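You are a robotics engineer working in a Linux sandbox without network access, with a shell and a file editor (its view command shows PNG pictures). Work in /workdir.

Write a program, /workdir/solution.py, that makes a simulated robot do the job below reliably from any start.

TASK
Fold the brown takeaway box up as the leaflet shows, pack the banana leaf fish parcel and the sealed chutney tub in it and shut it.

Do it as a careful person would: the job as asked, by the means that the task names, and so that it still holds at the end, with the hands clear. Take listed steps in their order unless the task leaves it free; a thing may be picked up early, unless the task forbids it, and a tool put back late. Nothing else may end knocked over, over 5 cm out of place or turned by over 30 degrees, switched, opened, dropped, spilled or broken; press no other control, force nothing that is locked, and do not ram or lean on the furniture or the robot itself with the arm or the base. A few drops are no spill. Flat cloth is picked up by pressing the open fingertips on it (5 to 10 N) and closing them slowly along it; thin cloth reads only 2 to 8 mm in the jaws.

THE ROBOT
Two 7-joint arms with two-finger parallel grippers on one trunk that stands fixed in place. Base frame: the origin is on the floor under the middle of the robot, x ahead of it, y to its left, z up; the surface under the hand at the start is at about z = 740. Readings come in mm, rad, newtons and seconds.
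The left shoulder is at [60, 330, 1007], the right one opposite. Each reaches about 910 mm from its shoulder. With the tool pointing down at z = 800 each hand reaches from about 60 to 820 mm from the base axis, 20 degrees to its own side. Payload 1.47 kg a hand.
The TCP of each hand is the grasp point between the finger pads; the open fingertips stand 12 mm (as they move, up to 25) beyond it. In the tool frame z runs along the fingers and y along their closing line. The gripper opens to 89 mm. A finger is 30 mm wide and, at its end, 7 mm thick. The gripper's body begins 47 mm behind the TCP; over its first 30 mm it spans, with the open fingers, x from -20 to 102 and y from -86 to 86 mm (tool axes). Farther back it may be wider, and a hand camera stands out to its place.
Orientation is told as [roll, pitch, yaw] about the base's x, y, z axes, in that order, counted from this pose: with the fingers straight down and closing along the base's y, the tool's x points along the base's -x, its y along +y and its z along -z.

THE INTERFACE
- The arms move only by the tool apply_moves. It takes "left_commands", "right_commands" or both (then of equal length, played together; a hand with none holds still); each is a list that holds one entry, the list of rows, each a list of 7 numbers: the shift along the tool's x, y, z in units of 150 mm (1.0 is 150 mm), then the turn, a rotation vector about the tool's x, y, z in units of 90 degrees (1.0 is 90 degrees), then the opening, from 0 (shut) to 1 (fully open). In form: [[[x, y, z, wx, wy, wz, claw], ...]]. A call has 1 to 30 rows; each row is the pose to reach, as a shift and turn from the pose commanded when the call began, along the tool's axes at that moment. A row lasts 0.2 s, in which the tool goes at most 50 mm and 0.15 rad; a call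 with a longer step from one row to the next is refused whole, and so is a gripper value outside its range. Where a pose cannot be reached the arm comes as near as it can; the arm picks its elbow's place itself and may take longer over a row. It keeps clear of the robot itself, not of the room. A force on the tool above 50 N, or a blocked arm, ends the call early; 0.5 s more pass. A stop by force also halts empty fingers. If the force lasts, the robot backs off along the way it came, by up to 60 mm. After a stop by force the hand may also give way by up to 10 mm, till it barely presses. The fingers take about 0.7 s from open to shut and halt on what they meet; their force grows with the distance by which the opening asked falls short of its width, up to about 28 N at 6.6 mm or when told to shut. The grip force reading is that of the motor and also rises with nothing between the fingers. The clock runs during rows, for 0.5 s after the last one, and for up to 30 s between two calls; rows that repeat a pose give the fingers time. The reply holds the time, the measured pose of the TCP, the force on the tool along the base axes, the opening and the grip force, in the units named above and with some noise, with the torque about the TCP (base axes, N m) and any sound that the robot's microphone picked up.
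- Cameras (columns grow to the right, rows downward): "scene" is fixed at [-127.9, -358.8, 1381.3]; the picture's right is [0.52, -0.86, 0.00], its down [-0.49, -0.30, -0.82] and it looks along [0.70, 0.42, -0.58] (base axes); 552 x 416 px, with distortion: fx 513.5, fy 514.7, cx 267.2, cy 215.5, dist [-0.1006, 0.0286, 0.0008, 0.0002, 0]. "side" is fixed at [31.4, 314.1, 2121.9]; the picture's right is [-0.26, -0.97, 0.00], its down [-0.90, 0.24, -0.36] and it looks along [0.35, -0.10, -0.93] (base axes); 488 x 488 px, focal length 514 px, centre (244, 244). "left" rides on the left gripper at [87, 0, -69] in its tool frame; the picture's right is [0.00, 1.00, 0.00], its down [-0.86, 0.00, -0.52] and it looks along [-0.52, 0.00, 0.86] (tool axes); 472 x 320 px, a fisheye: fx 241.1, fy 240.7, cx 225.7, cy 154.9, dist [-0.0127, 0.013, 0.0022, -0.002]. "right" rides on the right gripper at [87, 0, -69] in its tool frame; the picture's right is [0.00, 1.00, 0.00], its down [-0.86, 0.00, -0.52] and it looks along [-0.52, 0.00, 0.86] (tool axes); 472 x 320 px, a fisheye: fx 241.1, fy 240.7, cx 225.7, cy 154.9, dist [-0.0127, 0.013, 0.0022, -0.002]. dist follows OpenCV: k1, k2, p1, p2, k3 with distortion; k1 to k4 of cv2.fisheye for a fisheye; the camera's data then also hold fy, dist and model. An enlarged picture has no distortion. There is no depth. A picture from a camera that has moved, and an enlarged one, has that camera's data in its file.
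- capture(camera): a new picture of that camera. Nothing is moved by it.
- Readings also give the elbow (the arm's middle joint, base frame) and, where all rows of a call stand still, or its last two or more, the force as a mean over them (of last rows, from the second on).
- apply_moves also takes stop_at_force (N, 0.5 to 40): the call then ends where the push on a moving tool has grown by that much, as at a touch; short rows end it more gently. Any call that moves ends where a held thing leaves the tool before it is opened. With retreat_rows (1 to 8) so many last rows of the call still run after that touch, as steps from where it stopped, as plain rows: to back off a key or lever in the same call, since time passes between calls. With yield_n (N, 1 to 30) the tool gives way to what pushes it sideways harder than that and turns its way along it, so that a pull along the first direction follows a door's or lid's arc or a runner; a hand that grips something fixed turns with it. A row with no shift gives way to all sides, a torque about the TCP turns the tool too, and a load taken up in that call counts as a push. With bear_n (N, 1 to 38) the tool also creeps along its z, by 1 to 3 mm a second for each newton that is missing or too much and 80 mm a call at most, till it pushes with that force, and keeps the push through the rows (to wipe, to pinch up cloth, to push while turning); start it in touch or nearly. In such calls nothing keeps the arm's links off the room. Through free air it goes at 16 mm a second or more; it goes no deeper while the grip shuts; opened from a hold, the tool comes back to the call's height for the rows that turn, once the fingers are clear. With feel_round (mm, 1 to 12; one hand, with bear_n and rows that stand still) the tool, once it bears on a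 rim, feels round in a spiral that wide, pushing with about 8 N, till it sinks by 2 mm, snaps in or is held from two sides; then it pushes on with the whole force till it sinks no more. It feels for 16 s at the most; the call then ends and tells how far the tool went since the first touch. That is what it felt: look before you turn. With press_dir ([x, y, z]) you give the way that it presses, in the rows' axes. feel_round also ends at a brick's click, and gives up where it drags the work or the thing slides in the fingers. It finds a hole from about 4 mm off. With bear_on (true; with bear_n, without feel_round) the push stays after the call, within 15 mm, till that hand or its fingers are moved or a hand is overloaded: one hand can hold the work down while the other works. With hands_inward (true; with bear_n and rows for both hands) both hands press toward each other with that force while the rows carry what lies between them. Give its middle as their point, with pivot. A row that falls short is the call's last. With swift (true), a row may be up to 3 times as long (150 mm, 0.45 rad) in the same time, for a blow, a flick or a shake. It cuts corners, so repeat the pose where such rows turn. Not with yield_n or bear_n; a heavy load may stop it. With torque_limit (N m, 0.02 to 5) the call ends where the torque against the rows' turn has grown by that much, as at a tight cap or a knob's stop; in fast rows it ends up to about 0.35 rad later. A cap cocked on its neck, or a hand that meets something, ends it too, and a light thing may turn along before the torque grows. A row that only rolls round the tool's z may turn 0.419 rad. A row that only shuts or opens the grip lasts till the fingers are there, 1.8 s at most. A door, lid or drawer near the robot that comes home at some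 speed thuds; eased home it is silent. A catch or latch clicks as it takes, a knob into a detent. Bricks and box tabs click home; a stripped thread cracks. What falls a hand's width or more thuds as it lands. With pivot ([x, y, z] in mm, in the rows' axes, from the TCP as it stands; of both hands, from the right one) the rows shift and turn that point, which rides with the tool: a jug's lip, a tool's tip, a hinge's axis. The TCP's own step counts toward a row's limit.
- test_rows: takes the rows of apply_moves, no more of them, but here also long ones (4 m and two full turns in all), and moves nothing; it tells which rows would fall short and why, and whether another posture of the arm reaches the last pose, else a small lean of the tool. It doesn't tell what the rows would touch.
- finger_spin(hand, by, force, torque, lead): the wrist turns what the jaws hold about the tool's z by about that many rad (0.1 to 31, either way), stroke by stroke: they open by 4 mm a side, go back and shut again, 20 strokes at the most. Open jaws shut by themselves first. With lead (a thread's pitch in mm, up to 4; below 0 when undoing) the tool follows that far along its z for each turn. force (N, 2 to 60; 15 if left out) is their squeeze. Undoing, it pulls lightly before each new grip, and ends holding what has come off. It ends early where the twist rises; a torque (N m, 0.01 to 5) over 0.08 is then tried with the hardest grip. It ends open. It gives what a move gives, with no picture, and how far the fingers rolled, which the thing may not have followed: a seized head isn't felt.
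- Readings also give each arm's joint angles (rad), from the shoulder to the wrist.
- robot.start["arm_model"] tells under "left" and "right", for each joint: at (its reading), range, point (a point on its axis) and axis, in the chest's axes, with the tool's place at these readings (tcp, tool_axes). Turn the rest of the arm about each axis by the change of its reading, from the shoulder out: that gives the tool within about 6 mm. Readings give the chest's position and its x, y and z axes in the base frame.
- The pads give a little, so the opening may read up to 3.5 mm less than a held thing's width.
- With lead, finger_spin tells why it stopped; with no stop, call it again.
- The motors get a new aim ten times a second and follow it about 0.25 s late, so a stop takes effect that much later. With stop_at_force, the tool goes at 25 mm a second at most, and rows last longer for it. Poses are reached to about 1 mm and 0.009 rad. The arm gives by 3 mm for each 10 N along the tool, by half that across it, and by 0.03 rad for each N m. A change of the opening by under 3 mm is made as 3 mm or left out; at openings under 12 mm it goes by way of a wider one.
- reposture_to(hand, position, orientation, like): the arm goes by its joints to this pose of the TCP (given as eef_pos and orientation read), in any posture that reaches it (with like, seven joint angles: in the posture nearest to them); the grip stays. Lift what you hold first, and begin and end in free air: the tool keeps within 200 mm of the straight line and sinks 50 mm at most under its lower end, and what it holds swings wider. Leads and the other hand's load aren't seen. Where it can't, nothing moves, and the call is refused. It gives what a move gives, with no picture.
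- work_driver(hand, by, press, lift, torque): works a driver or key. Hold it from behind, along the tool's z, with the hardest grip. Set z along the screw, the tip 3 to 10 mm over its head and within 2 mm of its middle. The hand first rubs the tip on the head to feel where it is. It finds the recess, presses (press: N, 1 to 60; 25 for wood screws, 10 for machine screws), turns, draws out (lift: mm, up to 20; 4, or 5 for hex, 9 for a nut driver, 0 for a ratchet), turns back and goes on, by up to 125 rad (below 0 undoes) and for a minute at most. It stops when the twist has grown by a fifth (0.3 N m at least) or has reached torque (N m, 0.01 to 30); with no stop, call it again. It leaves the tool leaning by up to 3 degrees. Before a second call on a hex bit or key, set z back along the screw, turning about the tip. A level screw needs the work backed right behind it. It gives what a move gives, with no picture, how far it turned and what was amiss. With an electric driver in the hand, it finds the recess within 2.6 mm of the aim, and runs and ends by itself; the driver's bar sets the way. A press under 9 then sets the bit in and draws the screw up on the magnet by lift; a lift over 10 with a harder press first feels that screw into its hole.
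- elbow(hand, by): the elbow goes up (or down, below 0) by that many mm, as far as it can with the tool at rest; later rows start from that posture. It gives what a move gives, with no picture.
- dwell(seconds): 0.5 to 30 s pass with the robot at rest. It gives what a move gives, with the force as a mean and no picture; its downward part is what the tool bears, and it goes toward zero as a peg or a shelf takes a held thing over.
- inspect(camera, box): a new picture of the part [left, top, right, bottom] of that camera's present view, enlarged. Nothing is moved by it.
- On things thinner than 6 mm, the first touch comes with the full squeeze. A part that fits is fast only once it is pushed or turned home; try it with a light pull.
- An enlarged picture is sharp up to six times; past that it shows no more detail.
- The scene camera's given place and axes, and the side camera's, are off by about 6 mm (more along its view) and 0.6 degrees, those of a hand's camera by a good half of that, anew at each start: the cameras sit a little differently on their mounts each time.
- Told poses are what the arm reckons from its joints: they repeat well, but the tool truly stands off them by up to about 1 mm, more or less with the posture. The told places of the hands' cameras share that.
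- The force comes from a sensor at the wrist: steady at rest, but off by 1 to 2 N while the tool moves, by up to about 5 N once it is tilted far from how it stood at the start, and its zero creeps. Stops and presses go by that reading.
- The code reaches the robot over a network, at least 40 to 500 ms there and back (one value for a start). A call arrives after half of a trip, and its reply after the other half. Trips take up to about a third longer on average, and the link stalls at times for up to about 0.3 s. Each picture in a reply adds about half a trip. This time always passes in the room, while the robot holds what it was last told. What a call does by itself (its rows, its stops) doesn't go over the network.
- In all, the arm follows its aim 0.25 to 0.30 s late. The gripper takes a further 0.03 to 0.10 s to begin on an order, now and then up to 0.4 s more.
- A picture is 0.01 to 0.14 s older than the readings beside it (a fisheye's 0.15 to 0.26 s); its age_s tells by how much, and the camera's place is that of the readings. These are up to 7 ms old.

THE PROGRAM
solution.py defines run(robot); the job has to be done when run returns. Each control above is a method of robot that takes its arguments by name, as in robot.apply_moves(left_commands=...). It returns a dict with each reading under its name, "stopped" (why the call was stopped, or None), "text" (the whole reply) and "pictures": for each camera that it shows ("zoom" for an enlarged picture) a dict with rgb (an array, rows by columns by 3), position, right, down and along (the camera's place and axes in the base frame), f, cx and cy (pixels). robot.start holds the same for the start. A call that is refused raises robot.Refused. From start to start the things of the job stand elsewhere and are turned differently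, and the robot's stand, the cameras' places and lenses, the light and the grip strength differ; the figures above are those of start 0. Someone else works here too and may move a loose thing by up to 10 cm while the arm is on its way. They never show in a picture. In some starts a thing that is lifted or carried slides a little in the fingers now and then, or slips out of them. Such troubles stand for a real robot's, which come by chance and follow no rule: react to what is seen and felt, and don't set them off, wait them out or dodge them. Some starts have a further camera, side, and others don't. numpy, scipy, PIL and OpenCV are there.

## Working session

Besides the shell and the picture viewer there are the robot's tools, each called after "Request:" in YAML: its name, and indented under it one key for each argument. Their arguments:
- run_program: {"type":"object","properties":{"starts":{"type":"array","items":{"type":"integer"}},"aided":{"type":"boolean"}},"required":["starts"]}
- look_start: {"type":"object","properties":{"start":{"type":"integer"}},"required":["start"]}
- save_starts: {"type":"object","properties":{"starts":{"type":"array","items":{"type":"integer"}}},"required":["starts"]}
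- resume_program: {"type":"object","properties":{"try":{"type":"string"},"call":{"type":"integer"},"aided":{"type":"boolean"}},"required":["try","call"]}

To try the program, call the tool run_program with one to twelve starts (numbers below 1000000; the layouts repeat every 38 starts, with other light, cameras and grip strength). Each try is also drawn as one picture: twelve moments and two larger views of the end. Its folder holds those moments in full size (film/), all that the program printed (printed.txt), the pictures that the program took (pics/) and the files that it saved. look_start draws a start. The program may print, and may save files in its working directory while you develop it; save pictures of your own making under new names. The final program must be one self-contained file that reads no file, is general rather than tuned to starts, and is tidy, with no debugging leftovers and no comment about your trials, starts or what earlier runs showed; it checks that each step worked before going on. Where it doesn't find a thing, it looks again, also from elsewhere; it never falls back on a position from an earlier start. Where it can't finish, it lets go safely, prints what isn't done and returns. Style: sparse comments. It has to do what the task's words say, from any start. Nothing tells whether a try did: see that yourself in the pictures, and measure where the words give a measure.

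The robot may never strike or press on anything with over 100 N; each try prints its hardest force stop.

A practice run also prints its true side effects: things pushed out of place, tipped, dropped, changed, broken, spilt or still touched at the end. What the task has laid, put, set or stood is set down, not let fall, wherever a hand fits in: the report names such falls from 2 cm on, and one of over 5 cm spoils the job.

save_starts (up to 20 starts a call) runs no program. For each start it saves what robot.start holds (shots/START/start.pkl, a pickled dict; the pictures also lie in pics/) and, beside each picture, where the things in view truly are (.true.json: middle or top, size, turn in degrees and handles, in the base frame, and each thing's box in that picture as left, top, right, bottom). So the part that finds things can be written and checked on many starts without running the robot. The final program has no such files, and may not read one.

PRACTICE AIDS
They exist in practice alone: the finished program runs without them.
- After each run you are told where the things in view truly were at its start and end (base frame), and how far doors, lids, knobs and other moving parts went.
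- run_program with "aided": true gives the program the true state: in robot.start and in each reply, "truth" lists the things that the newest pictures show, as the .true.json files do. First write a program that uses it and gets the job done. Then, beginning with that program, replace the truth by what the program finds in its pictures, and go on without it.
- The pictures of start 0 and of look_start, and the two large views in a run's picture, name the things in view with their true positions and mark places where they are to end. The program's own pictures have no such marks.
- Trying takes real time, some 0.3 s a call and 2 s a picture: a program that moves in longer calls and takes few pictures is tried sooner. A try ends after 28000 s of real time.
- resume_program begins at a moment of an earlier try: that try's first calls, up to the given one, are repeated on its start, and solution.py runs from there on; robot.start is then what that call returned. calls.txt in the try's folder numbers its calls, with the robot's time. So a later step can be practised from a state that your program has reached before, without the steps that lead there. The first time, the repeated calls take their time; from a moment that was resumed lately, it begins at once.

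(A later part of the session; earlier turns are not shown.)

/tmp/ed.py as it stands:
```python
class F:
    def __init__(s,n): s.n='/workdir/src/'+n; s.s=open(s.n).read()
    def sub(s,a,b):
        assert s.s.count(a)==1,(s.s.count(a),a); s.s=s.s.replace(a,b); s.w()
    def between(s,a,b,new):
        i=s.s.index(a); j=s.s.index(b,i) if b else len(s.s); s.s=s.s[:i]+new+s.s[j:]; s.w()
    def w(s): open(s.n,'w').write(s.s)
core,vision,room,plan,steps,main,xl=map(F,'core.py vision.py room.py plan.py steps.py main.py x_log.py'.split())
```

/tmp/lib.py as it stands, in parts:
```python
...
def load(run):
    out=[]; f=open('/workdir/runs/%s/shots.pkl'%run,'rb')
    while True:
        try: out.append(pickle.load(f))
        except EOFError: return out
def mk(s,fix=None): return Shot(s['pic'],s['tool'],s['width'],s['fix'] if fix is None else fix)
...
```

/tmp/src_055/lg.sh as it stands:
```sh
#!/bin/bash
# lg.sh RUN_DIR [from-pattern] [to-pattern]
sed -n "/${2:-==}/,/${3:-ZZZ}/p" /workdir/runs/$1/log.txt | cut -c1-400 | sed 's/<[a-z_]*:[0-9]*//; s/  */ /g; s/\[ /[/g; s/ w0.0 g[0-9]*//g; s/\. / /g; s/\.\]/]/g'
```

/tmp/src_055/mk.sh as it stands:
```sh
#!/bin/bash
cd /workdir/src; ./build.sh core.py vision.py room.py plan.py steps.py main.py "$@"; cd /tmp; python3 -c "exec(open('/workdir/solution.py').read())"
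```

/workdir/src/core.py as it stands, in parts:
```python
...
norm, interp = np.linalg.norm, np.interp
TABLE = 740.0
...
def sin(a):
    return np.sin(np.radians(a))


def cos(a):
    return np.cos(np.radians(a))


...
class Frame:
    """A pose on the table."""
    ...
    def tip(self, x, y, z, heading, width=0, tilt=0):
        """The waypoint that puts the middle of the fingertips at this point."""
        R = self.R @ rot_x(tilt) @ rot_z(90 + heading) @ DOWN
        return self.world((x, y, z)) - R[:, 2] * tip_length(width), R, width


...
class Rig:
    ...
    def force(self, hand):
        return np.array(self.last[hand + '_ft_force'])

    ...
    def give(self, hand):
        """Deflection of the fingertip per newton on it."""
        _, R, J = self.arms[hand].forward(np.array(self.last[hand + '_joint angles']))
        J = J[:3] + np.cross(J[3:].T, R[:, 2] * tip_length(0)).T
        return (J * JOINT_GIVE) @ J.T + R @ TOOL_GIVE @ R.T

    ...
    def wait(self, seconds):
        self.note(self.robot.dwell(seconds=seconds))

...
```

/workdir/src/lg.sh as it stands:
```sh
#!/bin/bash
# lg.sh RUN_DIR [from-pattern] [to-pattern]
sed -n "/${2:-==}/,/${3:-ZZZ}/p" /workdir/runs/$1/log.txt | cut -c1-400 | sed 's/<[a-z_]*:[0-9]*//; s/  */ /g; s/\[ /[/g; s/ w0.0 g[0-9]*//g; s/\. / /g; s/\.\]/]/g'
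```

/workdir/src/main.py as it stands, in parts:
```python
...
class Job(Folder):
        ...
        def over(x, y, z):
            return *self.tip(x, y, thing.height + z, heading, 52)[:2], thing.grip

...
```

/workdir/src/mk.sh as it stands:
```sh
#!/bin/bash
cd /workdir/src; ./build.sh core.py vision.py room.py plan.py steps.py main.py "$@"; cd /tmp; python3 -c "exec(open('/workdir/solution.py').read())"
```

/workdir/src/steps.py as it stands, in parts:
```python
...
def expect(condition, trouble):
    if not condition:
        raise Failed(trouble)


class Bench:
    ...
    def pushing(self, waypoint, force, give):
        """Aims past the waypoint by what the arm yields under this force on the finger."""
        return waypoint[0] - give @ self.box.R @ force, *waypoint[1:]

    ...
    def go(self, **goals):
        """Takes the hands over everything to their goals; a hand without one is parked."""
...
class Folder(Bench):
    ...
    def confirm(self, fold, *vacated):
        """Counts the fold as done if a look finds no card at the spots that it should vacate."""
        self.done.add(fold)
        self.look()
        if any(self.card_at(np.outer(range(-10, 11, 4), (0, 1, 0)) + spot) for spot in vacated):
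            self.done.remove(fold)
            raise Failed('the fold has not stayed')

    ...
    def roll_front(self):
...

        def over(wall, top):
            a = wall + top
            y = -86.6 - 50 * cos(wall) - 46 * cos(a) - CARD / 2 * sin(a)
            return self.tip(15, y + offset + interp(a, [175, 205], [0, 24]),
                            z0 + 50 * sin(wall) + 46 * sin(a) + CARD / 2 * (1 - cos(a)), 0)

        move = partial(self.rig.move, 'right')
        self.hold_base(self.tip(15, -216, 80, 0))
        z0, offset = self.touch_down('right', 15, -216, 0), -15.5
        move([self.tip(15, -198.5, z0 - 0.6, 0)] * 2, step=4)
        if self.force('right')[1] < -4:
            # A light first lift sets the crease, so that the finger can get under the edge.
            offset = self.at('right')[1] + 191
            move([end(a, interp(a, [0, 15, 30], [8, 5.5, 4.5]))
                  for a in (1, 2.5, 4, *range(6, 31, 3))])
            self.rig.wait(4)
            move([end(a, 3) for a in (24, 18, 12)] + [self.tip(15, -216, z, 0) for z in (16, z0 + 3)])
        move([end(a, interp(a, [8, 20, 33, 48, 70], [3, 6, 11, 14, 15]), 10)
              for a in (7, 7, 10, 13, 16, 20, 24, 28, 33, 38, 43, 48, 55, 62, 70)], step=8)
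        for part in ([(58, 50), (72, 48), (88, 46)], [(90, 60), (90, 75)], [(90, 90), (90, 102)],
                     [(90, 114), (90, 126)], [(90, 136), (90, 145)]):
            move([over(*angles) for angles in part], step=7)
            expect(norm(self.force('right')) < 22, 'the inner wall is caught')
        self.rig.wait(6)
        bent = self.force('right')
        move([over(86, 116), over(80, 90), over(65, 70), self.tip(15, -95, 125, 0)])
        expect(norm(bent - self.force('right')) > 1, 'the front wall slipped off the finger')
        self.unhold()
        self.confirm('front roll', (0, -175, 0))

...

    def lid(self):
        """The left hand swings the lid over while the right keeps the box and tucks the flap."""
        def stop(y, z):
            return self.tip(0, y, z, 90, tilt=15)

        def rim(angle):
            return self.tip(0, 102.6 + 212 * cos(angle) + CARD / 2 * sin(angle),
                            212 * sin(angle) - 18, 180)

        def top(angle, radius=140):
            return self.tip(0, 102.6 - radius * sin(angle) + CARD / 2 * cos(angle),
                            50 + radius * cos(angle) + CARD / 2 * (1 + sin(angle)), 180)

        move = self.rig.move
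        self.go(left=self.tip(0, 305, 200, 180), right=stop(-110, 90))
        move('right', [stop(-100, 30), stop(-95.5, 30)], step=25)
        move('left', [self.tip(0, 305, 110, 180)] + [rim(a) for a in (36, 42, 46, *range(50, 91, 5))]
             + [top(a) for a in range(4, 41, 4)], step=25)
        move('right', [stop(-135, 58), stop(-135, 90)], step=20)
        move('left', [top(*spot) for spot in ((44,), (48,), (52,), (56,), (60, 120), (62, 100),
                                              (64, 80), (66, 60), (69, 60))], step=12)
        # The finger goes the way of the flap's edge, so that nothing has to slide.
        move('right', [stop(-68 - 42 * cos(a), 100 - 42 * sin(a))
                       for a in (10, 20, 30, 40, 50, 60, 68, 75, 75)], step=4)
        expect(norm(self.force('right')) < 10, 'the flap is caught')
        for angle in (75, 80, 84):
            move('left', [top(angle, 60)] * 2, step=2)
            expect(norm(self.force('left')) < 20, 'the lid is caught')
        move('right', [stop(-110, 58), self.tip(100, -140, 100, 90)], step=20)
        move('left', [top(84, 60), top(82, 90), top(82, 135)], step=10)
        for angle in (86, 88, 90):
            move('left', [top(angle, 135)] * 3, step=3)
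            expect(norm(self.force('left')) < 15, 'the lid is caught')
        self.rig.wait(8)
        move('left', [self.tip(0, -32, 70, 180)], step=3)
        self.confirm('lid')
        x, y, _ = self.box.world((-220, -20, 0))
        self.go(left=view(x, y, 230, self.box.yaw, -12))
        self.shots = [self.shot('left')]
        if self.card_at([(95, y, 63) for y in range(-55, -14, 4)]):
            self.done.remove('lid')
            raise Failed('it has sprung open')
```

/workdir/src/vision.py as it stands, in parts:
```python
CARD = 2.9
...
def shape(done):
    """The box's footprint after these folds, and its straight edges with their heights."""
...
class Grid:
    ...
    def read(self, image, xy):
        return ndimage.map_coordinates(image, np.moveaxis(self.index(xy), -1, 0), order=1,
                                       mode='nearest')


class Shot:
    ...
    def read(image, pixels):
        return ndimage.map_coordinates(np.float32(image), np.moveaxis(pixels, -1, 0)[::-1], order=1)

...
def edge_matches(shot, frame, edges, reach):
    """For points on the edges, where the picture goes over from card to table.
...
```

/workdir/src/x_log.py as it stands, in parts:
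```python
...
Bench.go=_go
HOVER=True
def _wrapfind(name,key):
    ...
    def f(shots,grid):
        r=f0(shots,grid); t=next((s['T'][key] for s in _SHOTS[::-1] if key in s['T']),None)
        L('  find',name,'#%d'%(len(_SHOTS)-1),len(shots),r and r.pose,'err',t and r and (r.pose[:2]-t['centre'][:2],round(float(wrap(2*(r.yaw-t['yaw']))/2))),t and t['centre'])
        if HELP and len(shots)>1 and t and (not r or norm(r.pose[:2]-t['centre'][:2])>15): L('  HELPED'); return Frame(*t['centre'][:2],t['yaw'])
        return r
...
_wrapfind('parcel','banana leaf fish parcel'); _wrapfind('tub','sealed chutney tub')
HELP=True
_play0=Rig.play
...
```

```bash
cd /workdir; for s in 9 15; do echo "#### $s"; src/lg.sh 057_start$s '== lid' ZZZ| cut -c1-200; done; ls runs/057_start0/film runs/057_start0/pics | tail -30
```

```text
#### 9
== lid t=864.2
 871 lid:1057 L[-0.4 304.7 200.2] F[0.2 -0 0 ] R[-0 -110.6 90.4] F[0.6 -0.2 0.7] el 55(0.8,0.7) -3(0.1,2.8)
 873 lid:1058 R[0 -95.8 30.3] F[0.2 -1.1 0.4] 
 879 lid:1059 L[-0.4 14.6 160 ] F[0.3 1 0.2] 
 881 lid:1061 R[-0.2 -135.2 90.3] F[0.5 -0.2 0.3] 
 884 lid:1062 L[0.1 48.1 74.5] F[-0.7 1.3 1.7] 
 890 lid:1065 R[-0.2 -79.5 59.6] F[0.9 -2.7 0.9] 
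 892 lid:1069 L[0.5 46.5 70.9] F[-0 1.7 4.7] 
 893 lid:1069 L[0.5 45.8 66.8] F[-0.5 2 5.7] 
 895 lid:1069 L[0.7 44.9 63 ] F[-1.6 2.2 7.8] 
 898 lid:1071 R[100.3 -140.2 100.4] F[0.3 -0.4 0.8] 
 901 lid:1072 L[-0.3 -30.1 71.6] F[-0.1 0.2 0 ] 
 903 lid:1074 L[-0.2 -31.8 62.2] F[0.2 0.3 0.7] 
 904 lid:1074 L[-0.2 -31.8 58.1] F[-0.2 0.4 0.8] 
 906 lid:1074 L[-0.3 -32.2 53.2] F[0.5 0.4 0.9] 
 915 wait L[-0.4 -32.3 53 ] F[0.2 0.4 0.3] R[100 -140.1 100.2] F[0.8 -0.8 0.7]
 917 lid:1077 L[0.3 -31.7 69.9] F[-0.1 0.2 0.1] 
 925 posture left el -90(2.0,2.2) 227(-0.6,1.9) -> el -5(0.1,2.5) 227(-0.6,1.9)
 927 look:772 el -3(0.1,2.5) 227(-0.6,1.9)
 fit #42 [405.2 81 -78.2] sup 37 moved [5.5 1.5 0.1] err [2.2 0 0.2] BW=87 IW=92 L=92 LBE=89 LF=87 LLW=90 LS=89 RBE=89 RFE=89 RLW=92 RS=89 WT=86 
 932 lid:1080 L[-118.6 -20.5 169.9] F[0.1 0.1 0.2] w88.8 g0 R[465.4 -223.7 300.3] F[0.7 -0.6 0.8] el 3(-0.1,2.0) 227(-0.6,1.9)
 937 run:1225 L[-338.1 -58 301.1] F[0.3 0.3 0.1] R[465.4 -223.7 300.3] F[0.7 -0.5 0.9] el 131(-0.3,1.6) 227(-0.6,1.9)
#### 15
== lid t=861.1
 868 posture right el 35(0.7,0.7) -22(0.3,2.6) -> el 35(0.7,0.7) -1(0.0,2.6)
 870 lid:1057 L[-0.1 304.6 199.5] F[-0.1 0.3 -0.3] R[1.9 -110.5 89.6] F[-0 -0.1 0.3] el 36(0.7,0.7) -3(0.1,2.9)
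 872 lid:1058 R[1.4 -95.9 29.2] F[0.1 -1.1 0.8] 
 878 lid:1059 L[-0.4 13.8 159.3] F[0.5 1 0.1] 
 880 lid:1061 R[1.1 -135.7 89.4] F[0 0.3 0.3] 
 884 lid:1062 L[-0.1 47.1 73.9] F[-0.4 1.1 1.3] 
 889 lid:1065 R[1.9 -79.9 59.1] F[-0.5 -2.7 0.4] 
 891 lid:1069 L[0.1 45.9 70 ] F[-0.1 1.7 4.3] 
 893 lid:1069 L[0.2 45.1 65 ] F[-0 2.2 5.2] 
 894 lid:1069 L[0.2 43.1 59.1] F[0.8 1.3 2.1] 
 897 lid:1071 R[101.1 -140.7 100.2] F[-0.1 -0.1 0 ] 
 900 lid:1072 L[-0.3 -30.6 71.2] F[0.3 0.4 -0.4] 
 902 lid:1074 L[0.1 -32.4 61.7] F[0 0.2 -0.1] 
 903 lid:1074 L[-0.5 -32.9 57.2] F[0.2 0.1 0.2] 
 905 lid:1074 L[-0.4 -32.4 52.7] F[-0.2 0.3 1.5] 
 914 wait L[-0.4 -32.5 52.4] F[0.1 0.5 0.4] R[101.2 -140.7 100.2] F[-0 -0.1 0.3]
 916 lid:1077 L[0.1 -31.7 69.5] F[0.1 0.2 -0.2] 
 924 posture left el -127(1.8,2.0) 223(-0.5,1.9) -> el -3(0.1,2.4) 223(-0.5,1.9)
 925 look:772 el -1(0.1,2.5) 222(-0.5,1.9)
 fit #43 [408.1 59.8 -82.1] sup 36 moved [7.6 -0.9 0.2] err [2.1 -1.2 -0.1] BW=87 IW=93 L=93 LBE=89 LF=86 LLW=89 LS=89 RBE=89 RFE=89 RLW=91 RS=89 WT=85 
 930 lid:1080 L[-118.5 -19.6 168.2] F[-0.2 0.3 -0.4] w88.9 g0 R[457.2 -192.9 300.1] F[0.1 -0.2 0.3] el -0(-0.1,1.9) 222(-0.5,1.9)
 934 run:1225 L[-354.8 -79.8 299 ] F[0.1 0.2 -0.2] R[457.1 -192.9 300.1] F[-0 -0.2 0.1] el 122(-0.3,1.6) 222(-0.5,1.9)
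284_left.json
284_left.png
287_left.json
287_left.png
294_left.json
294_left.png
298_right.json
298_right.png
304_right.json
304_right.png
307_right.json
307_right.png
310_right.json
310_right.png
324_left.json
324_left.png
328_right.json
328_right.png
333_right.json
333_right.png
336_right.json
336_right.png
339_right.json
339_right.png
353_left.json
353_left.png
370_left.json
370_left.png
375_left.json
375_left.png
```

```bash
cd /workdir; cp -r src /tmp/src_057; cat > /tmp/e1.py <<'EOF'
exec(open('/tmp/ed.py').read())
steps.between('    def lid(self):', "        self.confirm('lid')", '''    def lid(self):
        """The left hand swings the lid over and pins the box; the right one tucks the flap in."""
        def stop(y, z):
            return self.tip(0, y, z, 90, tilt=15)

        def rim(angle):
            return self.tip(0, 102.6 + 212 * cos(angle) + CARD / 2 * sin(angle),
                            212 * sin(angle) - 18, 180)

        def top(angle, radius=140, lean=0):
            y = 86.6 - radius * sin(angle) + CARD / 2 * cos(angle)
            z = 50 + radius * cos(angle) + CARD / 2 * (1 + sin(angle))
            return self.tip(0, y + 16 * cos(lean), z - 16 * sin(lean), 180, tilt=-lean)

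        def flat(angle, force=14):
            # Laid flat across the hinge, the fingertip both sets the lid's angle and pins the box.
            return self.pushing(top(angle, 27, 90 - angle), (0, 0, force), self.rig.give('left'))

        move = self.rig.move
        self.go(left=self.tip(0, 295, 185, 180), right=stop(-110, 90))
        move('right', [stop(-100, 30), stop(-95.5, 30)], step=25)
        move('left', [self.tip(0, 295, 110, 180)] + [rim(a) for a in (36, 42, 46, *range(50, 91, 5))]
             + [top(a) for a in range(4, 41, 4)], step=25)
        move('right', [stop(-135, 58), stop(-135, 90)], step=20)
        move('left', [top(*spot) for spot in ((44,), (48,), (52, 110, 5), (56, 80, 10), (60, 50, 16),
                                              (64, 27, 21))], step=12)
        move('left', [flat(69, 4), flat(69), flat(69)], step=3)
        expect(6 < self.force('left')[2] < 28, 'the hinge is not under the finger')
        # The finger goes the way of the flap's edge, so that nothing has to slide.
        move('right', [stop(-68 - 42 * cos(a), 100 - 42 * sin(a))
                       for a in (10, 20, 30, 40, 50, 60, 68, 72, 72)], step=4)
        expect(norm(self.force('right')) < 10, 'the flap is caught')
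        move('left', [flat(80, 17)] * 3, turn=0.025)
        move('right', [stop(-110, 58), self.tip(100, -140, 100, 90)], step=20)
        move('left', [flat(86), flat(86), flat(84, 0), top(80, 35)], step=3, turn=0.025)
        move('left', [top(82, 135)] + [top(90, 135)] * 2, step=3, stop_at_force=10)
        self.rig.wait(8)
        move('left', [self.tip(0, -32, 70, 180)], step=3)
''')
steps.sub('''        def over(wall, top):
            a = wall + top
            y = -86.6 - 50 * cos(wall) - 46 * cos(a) - CARD / 2 * sin(a)
            return self.tip(15, y''','''        def over(wall, top, x=15):
            a = wall + top
            y = -86.6 - 50 * cos(wall) - 46 * cos(a) - CARD / 2 * sin(a)
            return self.tip(x, y''')
steps.sub("""        if self.force('right')[1] < -4:
""","""        untouched = self.force('right')[1] < -4
        if untouched:
""")
steps.sub("""        move([over(86, 116), over(80, 90), over(65, 70), self.tip(15, -95, 125, 0)])
        expect(norm(bent - self.force('right')) > 1, 'the front wall slipped off the finger')
""","""        move([over(86, 116), over(80, 90, 25), over(65, 70, 45), self.tip(60, -95, 105, 0)])
        expect(norm(bent - self.force('right')) > 1 or not untouched, 'the wall slipped off')
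""")
EOF
python3 /tmp/e1.py; src/mk.sh x_log.py
cat > /tmp/hov.py <<'EOF'
exec(open('/tmp/lib.py').read())
for run in sys.argv[1:]:
    S=load(run)
    for i,s in enumerate(S):
        if s['hand']!='left' or s['tool'][0][2]>TABLE+170 or s['box'] is None: continue
        sh=mk(s); f=Frame(*s['box']); edges=shape(s['done'])[1]
        def cnt(f,reach=5):
            return len(edge_matches(sh,f,edges,reach)[0])
        rng=np.random.default_rng(0); o=[]
        for k in range(8):
            a=rng.uniform(0,360); d=rng.uniform(15,100)
            o.append(cnt(Frame(*(f.pose+(d*cos(a),d*sin(a),0)))))
        print(run,i,s['where'],cnt(f),o)
EOF
python3 /tmp/hov.py 057_start0 057_start9 057_start15 057_start22
```

```text
057_start0 5 fold_panel:888<first_side:896 76 [36, 72, 6, 23, 52, 46, 44, 43]
057_start0 8 fold_panel:888<second_side:902 105 [39, 90, 30, 20, 17, 49, 51, 40]
057_start0 10 ears:914<attempt:1195 34 [25, 27, 0, 39, 43, 30, 28, 26]
057_start0 12 ears:914<attempt:1195 40 [52, 33, 0, 25, 17, 38, 36, 42]
057_start0 14 arrange:834<attempt:1194 15 [12, 10, 0, 13, 26, 15, 14, 8]
057_start0 16 hold_base:933<roll_front:950 60 [23, 55, 13, 17, 15, 37, 38, 28]
057_start0 18 hold_base:933<front_wall:987 26 [13, 23, 0, 16, 6, 12, 13, 10]
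057_start0 20 arrange:834<attempt:1194 63 [8, 35, 0, 14, 14, 40, 26, 29]
057_start0 22 fold_panel:888<flap:1013 97 [3, 38, 3, 0, 11, 57, 20, 3]
057_start0 24 fold_panel:888<wing:1018 44 [2, 39, 1, 7, 10, 26, 22, 1]
057_start0 26 fold_panel:888<wing:1018 18 [2, 20, 1, 1, 0, 3, 4, 1]
057_start0 28 back_wall:1030<attempt:1195 0 [0, 1, 0, 0, 0, 0, 0, 0]
057_start0 30 arrange:834<attempt:1194 32 [2, 15, 0, 0, 4, 23, 15, 8]
057_start9 5 fold_panel:888<first_side:896 127 [59, 75, 10, 27, 18, 81, 123, 66]
057_start9 8 fold_panel:888<second_side:902 112 [33, 95, 29, 20, 8, 66, 66, 48]
057_start9 10 ears:914<attempt:1195 36 [18, 27, 0, 36, 31, 19, 19, 17]
057_start9 12 ears:914<attempt:1195 70 [42, 51, 8, 45, 16, 60, 58, 49]
057_start9 14 arrange:834<attempt:1194 17 [0, 15, 15, 2, 0, 9, 8, 3]
057_start9 16 hold_base:933<roll_front:950 42 [10, 39, 18, 10, 16, 33, 32, 24]
057_start9 18 hold_base:933<front_wall:987 8 [7, 8, 0, 10, 3, 8, 7, 6]
057_start9 20 arrange:834<attempt:1194 52 [7, 25, 0, 16, 15, 36, 23, 25]
057_start9 22 fold_panel:888<flap:1013 87 [3, 38, 2, 2, 5, 55, 22, 17]
057_start9 24 fold_panel:888<wing:1018 15 [0, 5, 1, 4, 5, 35, 34, 0]
057_start9 26 fold_panel:888<wing:1018 13 [0, 16, 0, 0, 0, 0, 1, 0]
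057_start9 28 back_wall:1030<attempt:1195 0 [0, 0, 0, 0, 0, 0, 0, 0]
057_start9 30 arrange:834<attempt:1194 25 [0, 14, 0, 0, 1, 21, 11, 14]
057_start15 5 fold_panel:888<first_side:896 66 [17, 25, 7, 28, 11, 64, 48, 7]
057_start15 7 arrange:834<attempt:1194 21 [0, 16, 12, 0, 0, 22, 21, 11]
057_start15 9 fold_panel:888<second_side:902 50 [53, 38, 4, 23, 28, 47, 46, 52]
057_start15 11 ears:914<attempt:1195 39 [32, 36, 0, 34, 38, 30, 30, 26]
057_start15 13 ears:914<attempt:1195 51 [45, 46, 3, 23, 15, 46, 45, 42]
057_start15 15 arrange:834<attempt:1194 9 [2, 6, 0, 11, 31, 9, 8, 0]
057_start15 17 hold_base:933<roll_front:950 50 [20, 51, 17, 17, 15, 40, 40, 29]
057_start15 19 hold_base:933<front_wall:987 16 [14, 18, 0, 15, 2, 14, 14, 11]
057_start15 21 arrange:834<attempt:1194 73 [10, 39, 0, 20, 18, 45, 28, 39]
057_start15 23 fold_panel:888<flap:1013 98 [1, 40, 1, 8, 0, 53, 22, 19]
057_start15 25 fold_panel:888<wing:1018 34 [0, 39, 13, 3, 3, 32, 37, 0]
057_start15 27 fold_panel:888<wing:1018 14 [0, 18, 0, 5, 0, 0, 1, 0]
057_start15 29 back_wall:1030<attempt:1195 0 [0, 0, 0, 0, 0, 0, 1, 0]
057_start15 31 arrange:834<attempt:1194 44 [0, 12, 0, 0, 0, 23, 1, 34]
057_start22 5 fold_panel:888<first_side:896 102 [45, 79, 8, 25, 20, 59, 58, 55]
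057_start22 8 fold_panel:888<second_side:902 127 [37, 109, 29, 17, 8, 75, 76, 57]
057_start22 10 ears:914<attempt:1195 48 [24, 33, 1, 51, 36, 35, 27, 28]
057_start22 12 ears:914<attempt:1195 74 [46, 51, 9, 27, 10, 61, 59, 57]
057_start22 14 arrange:834<attempt:1194 16 [0, 13, 18, 1, 0, 8, 7, 5]
057_start22 16 hold_base:933<roll_front:950 59 [19, 55, 17, 22, 20, 38, 37, 27]
057_start22 18 hold_base:933<roll_front:950 48 [40, 35, 8, 28, 27, 32, 30, 32]
057_start22 20 hold_base:933<roll_front:950 32 [14, 32, 8, 37, 20, 16, 16, 12]
```

```bash
cd /workdir; cat > /tmp/e2.py <<'EOF'
exec(open('/tmp/ed.py').read())
xl.sub('HOVER=True','HOVER=False'); xl.sub('HELP=True','HELP=False')
EOF
python3 /tmp/e2.py; src/mk.sh x_log.py
```

```text
(no output)
```

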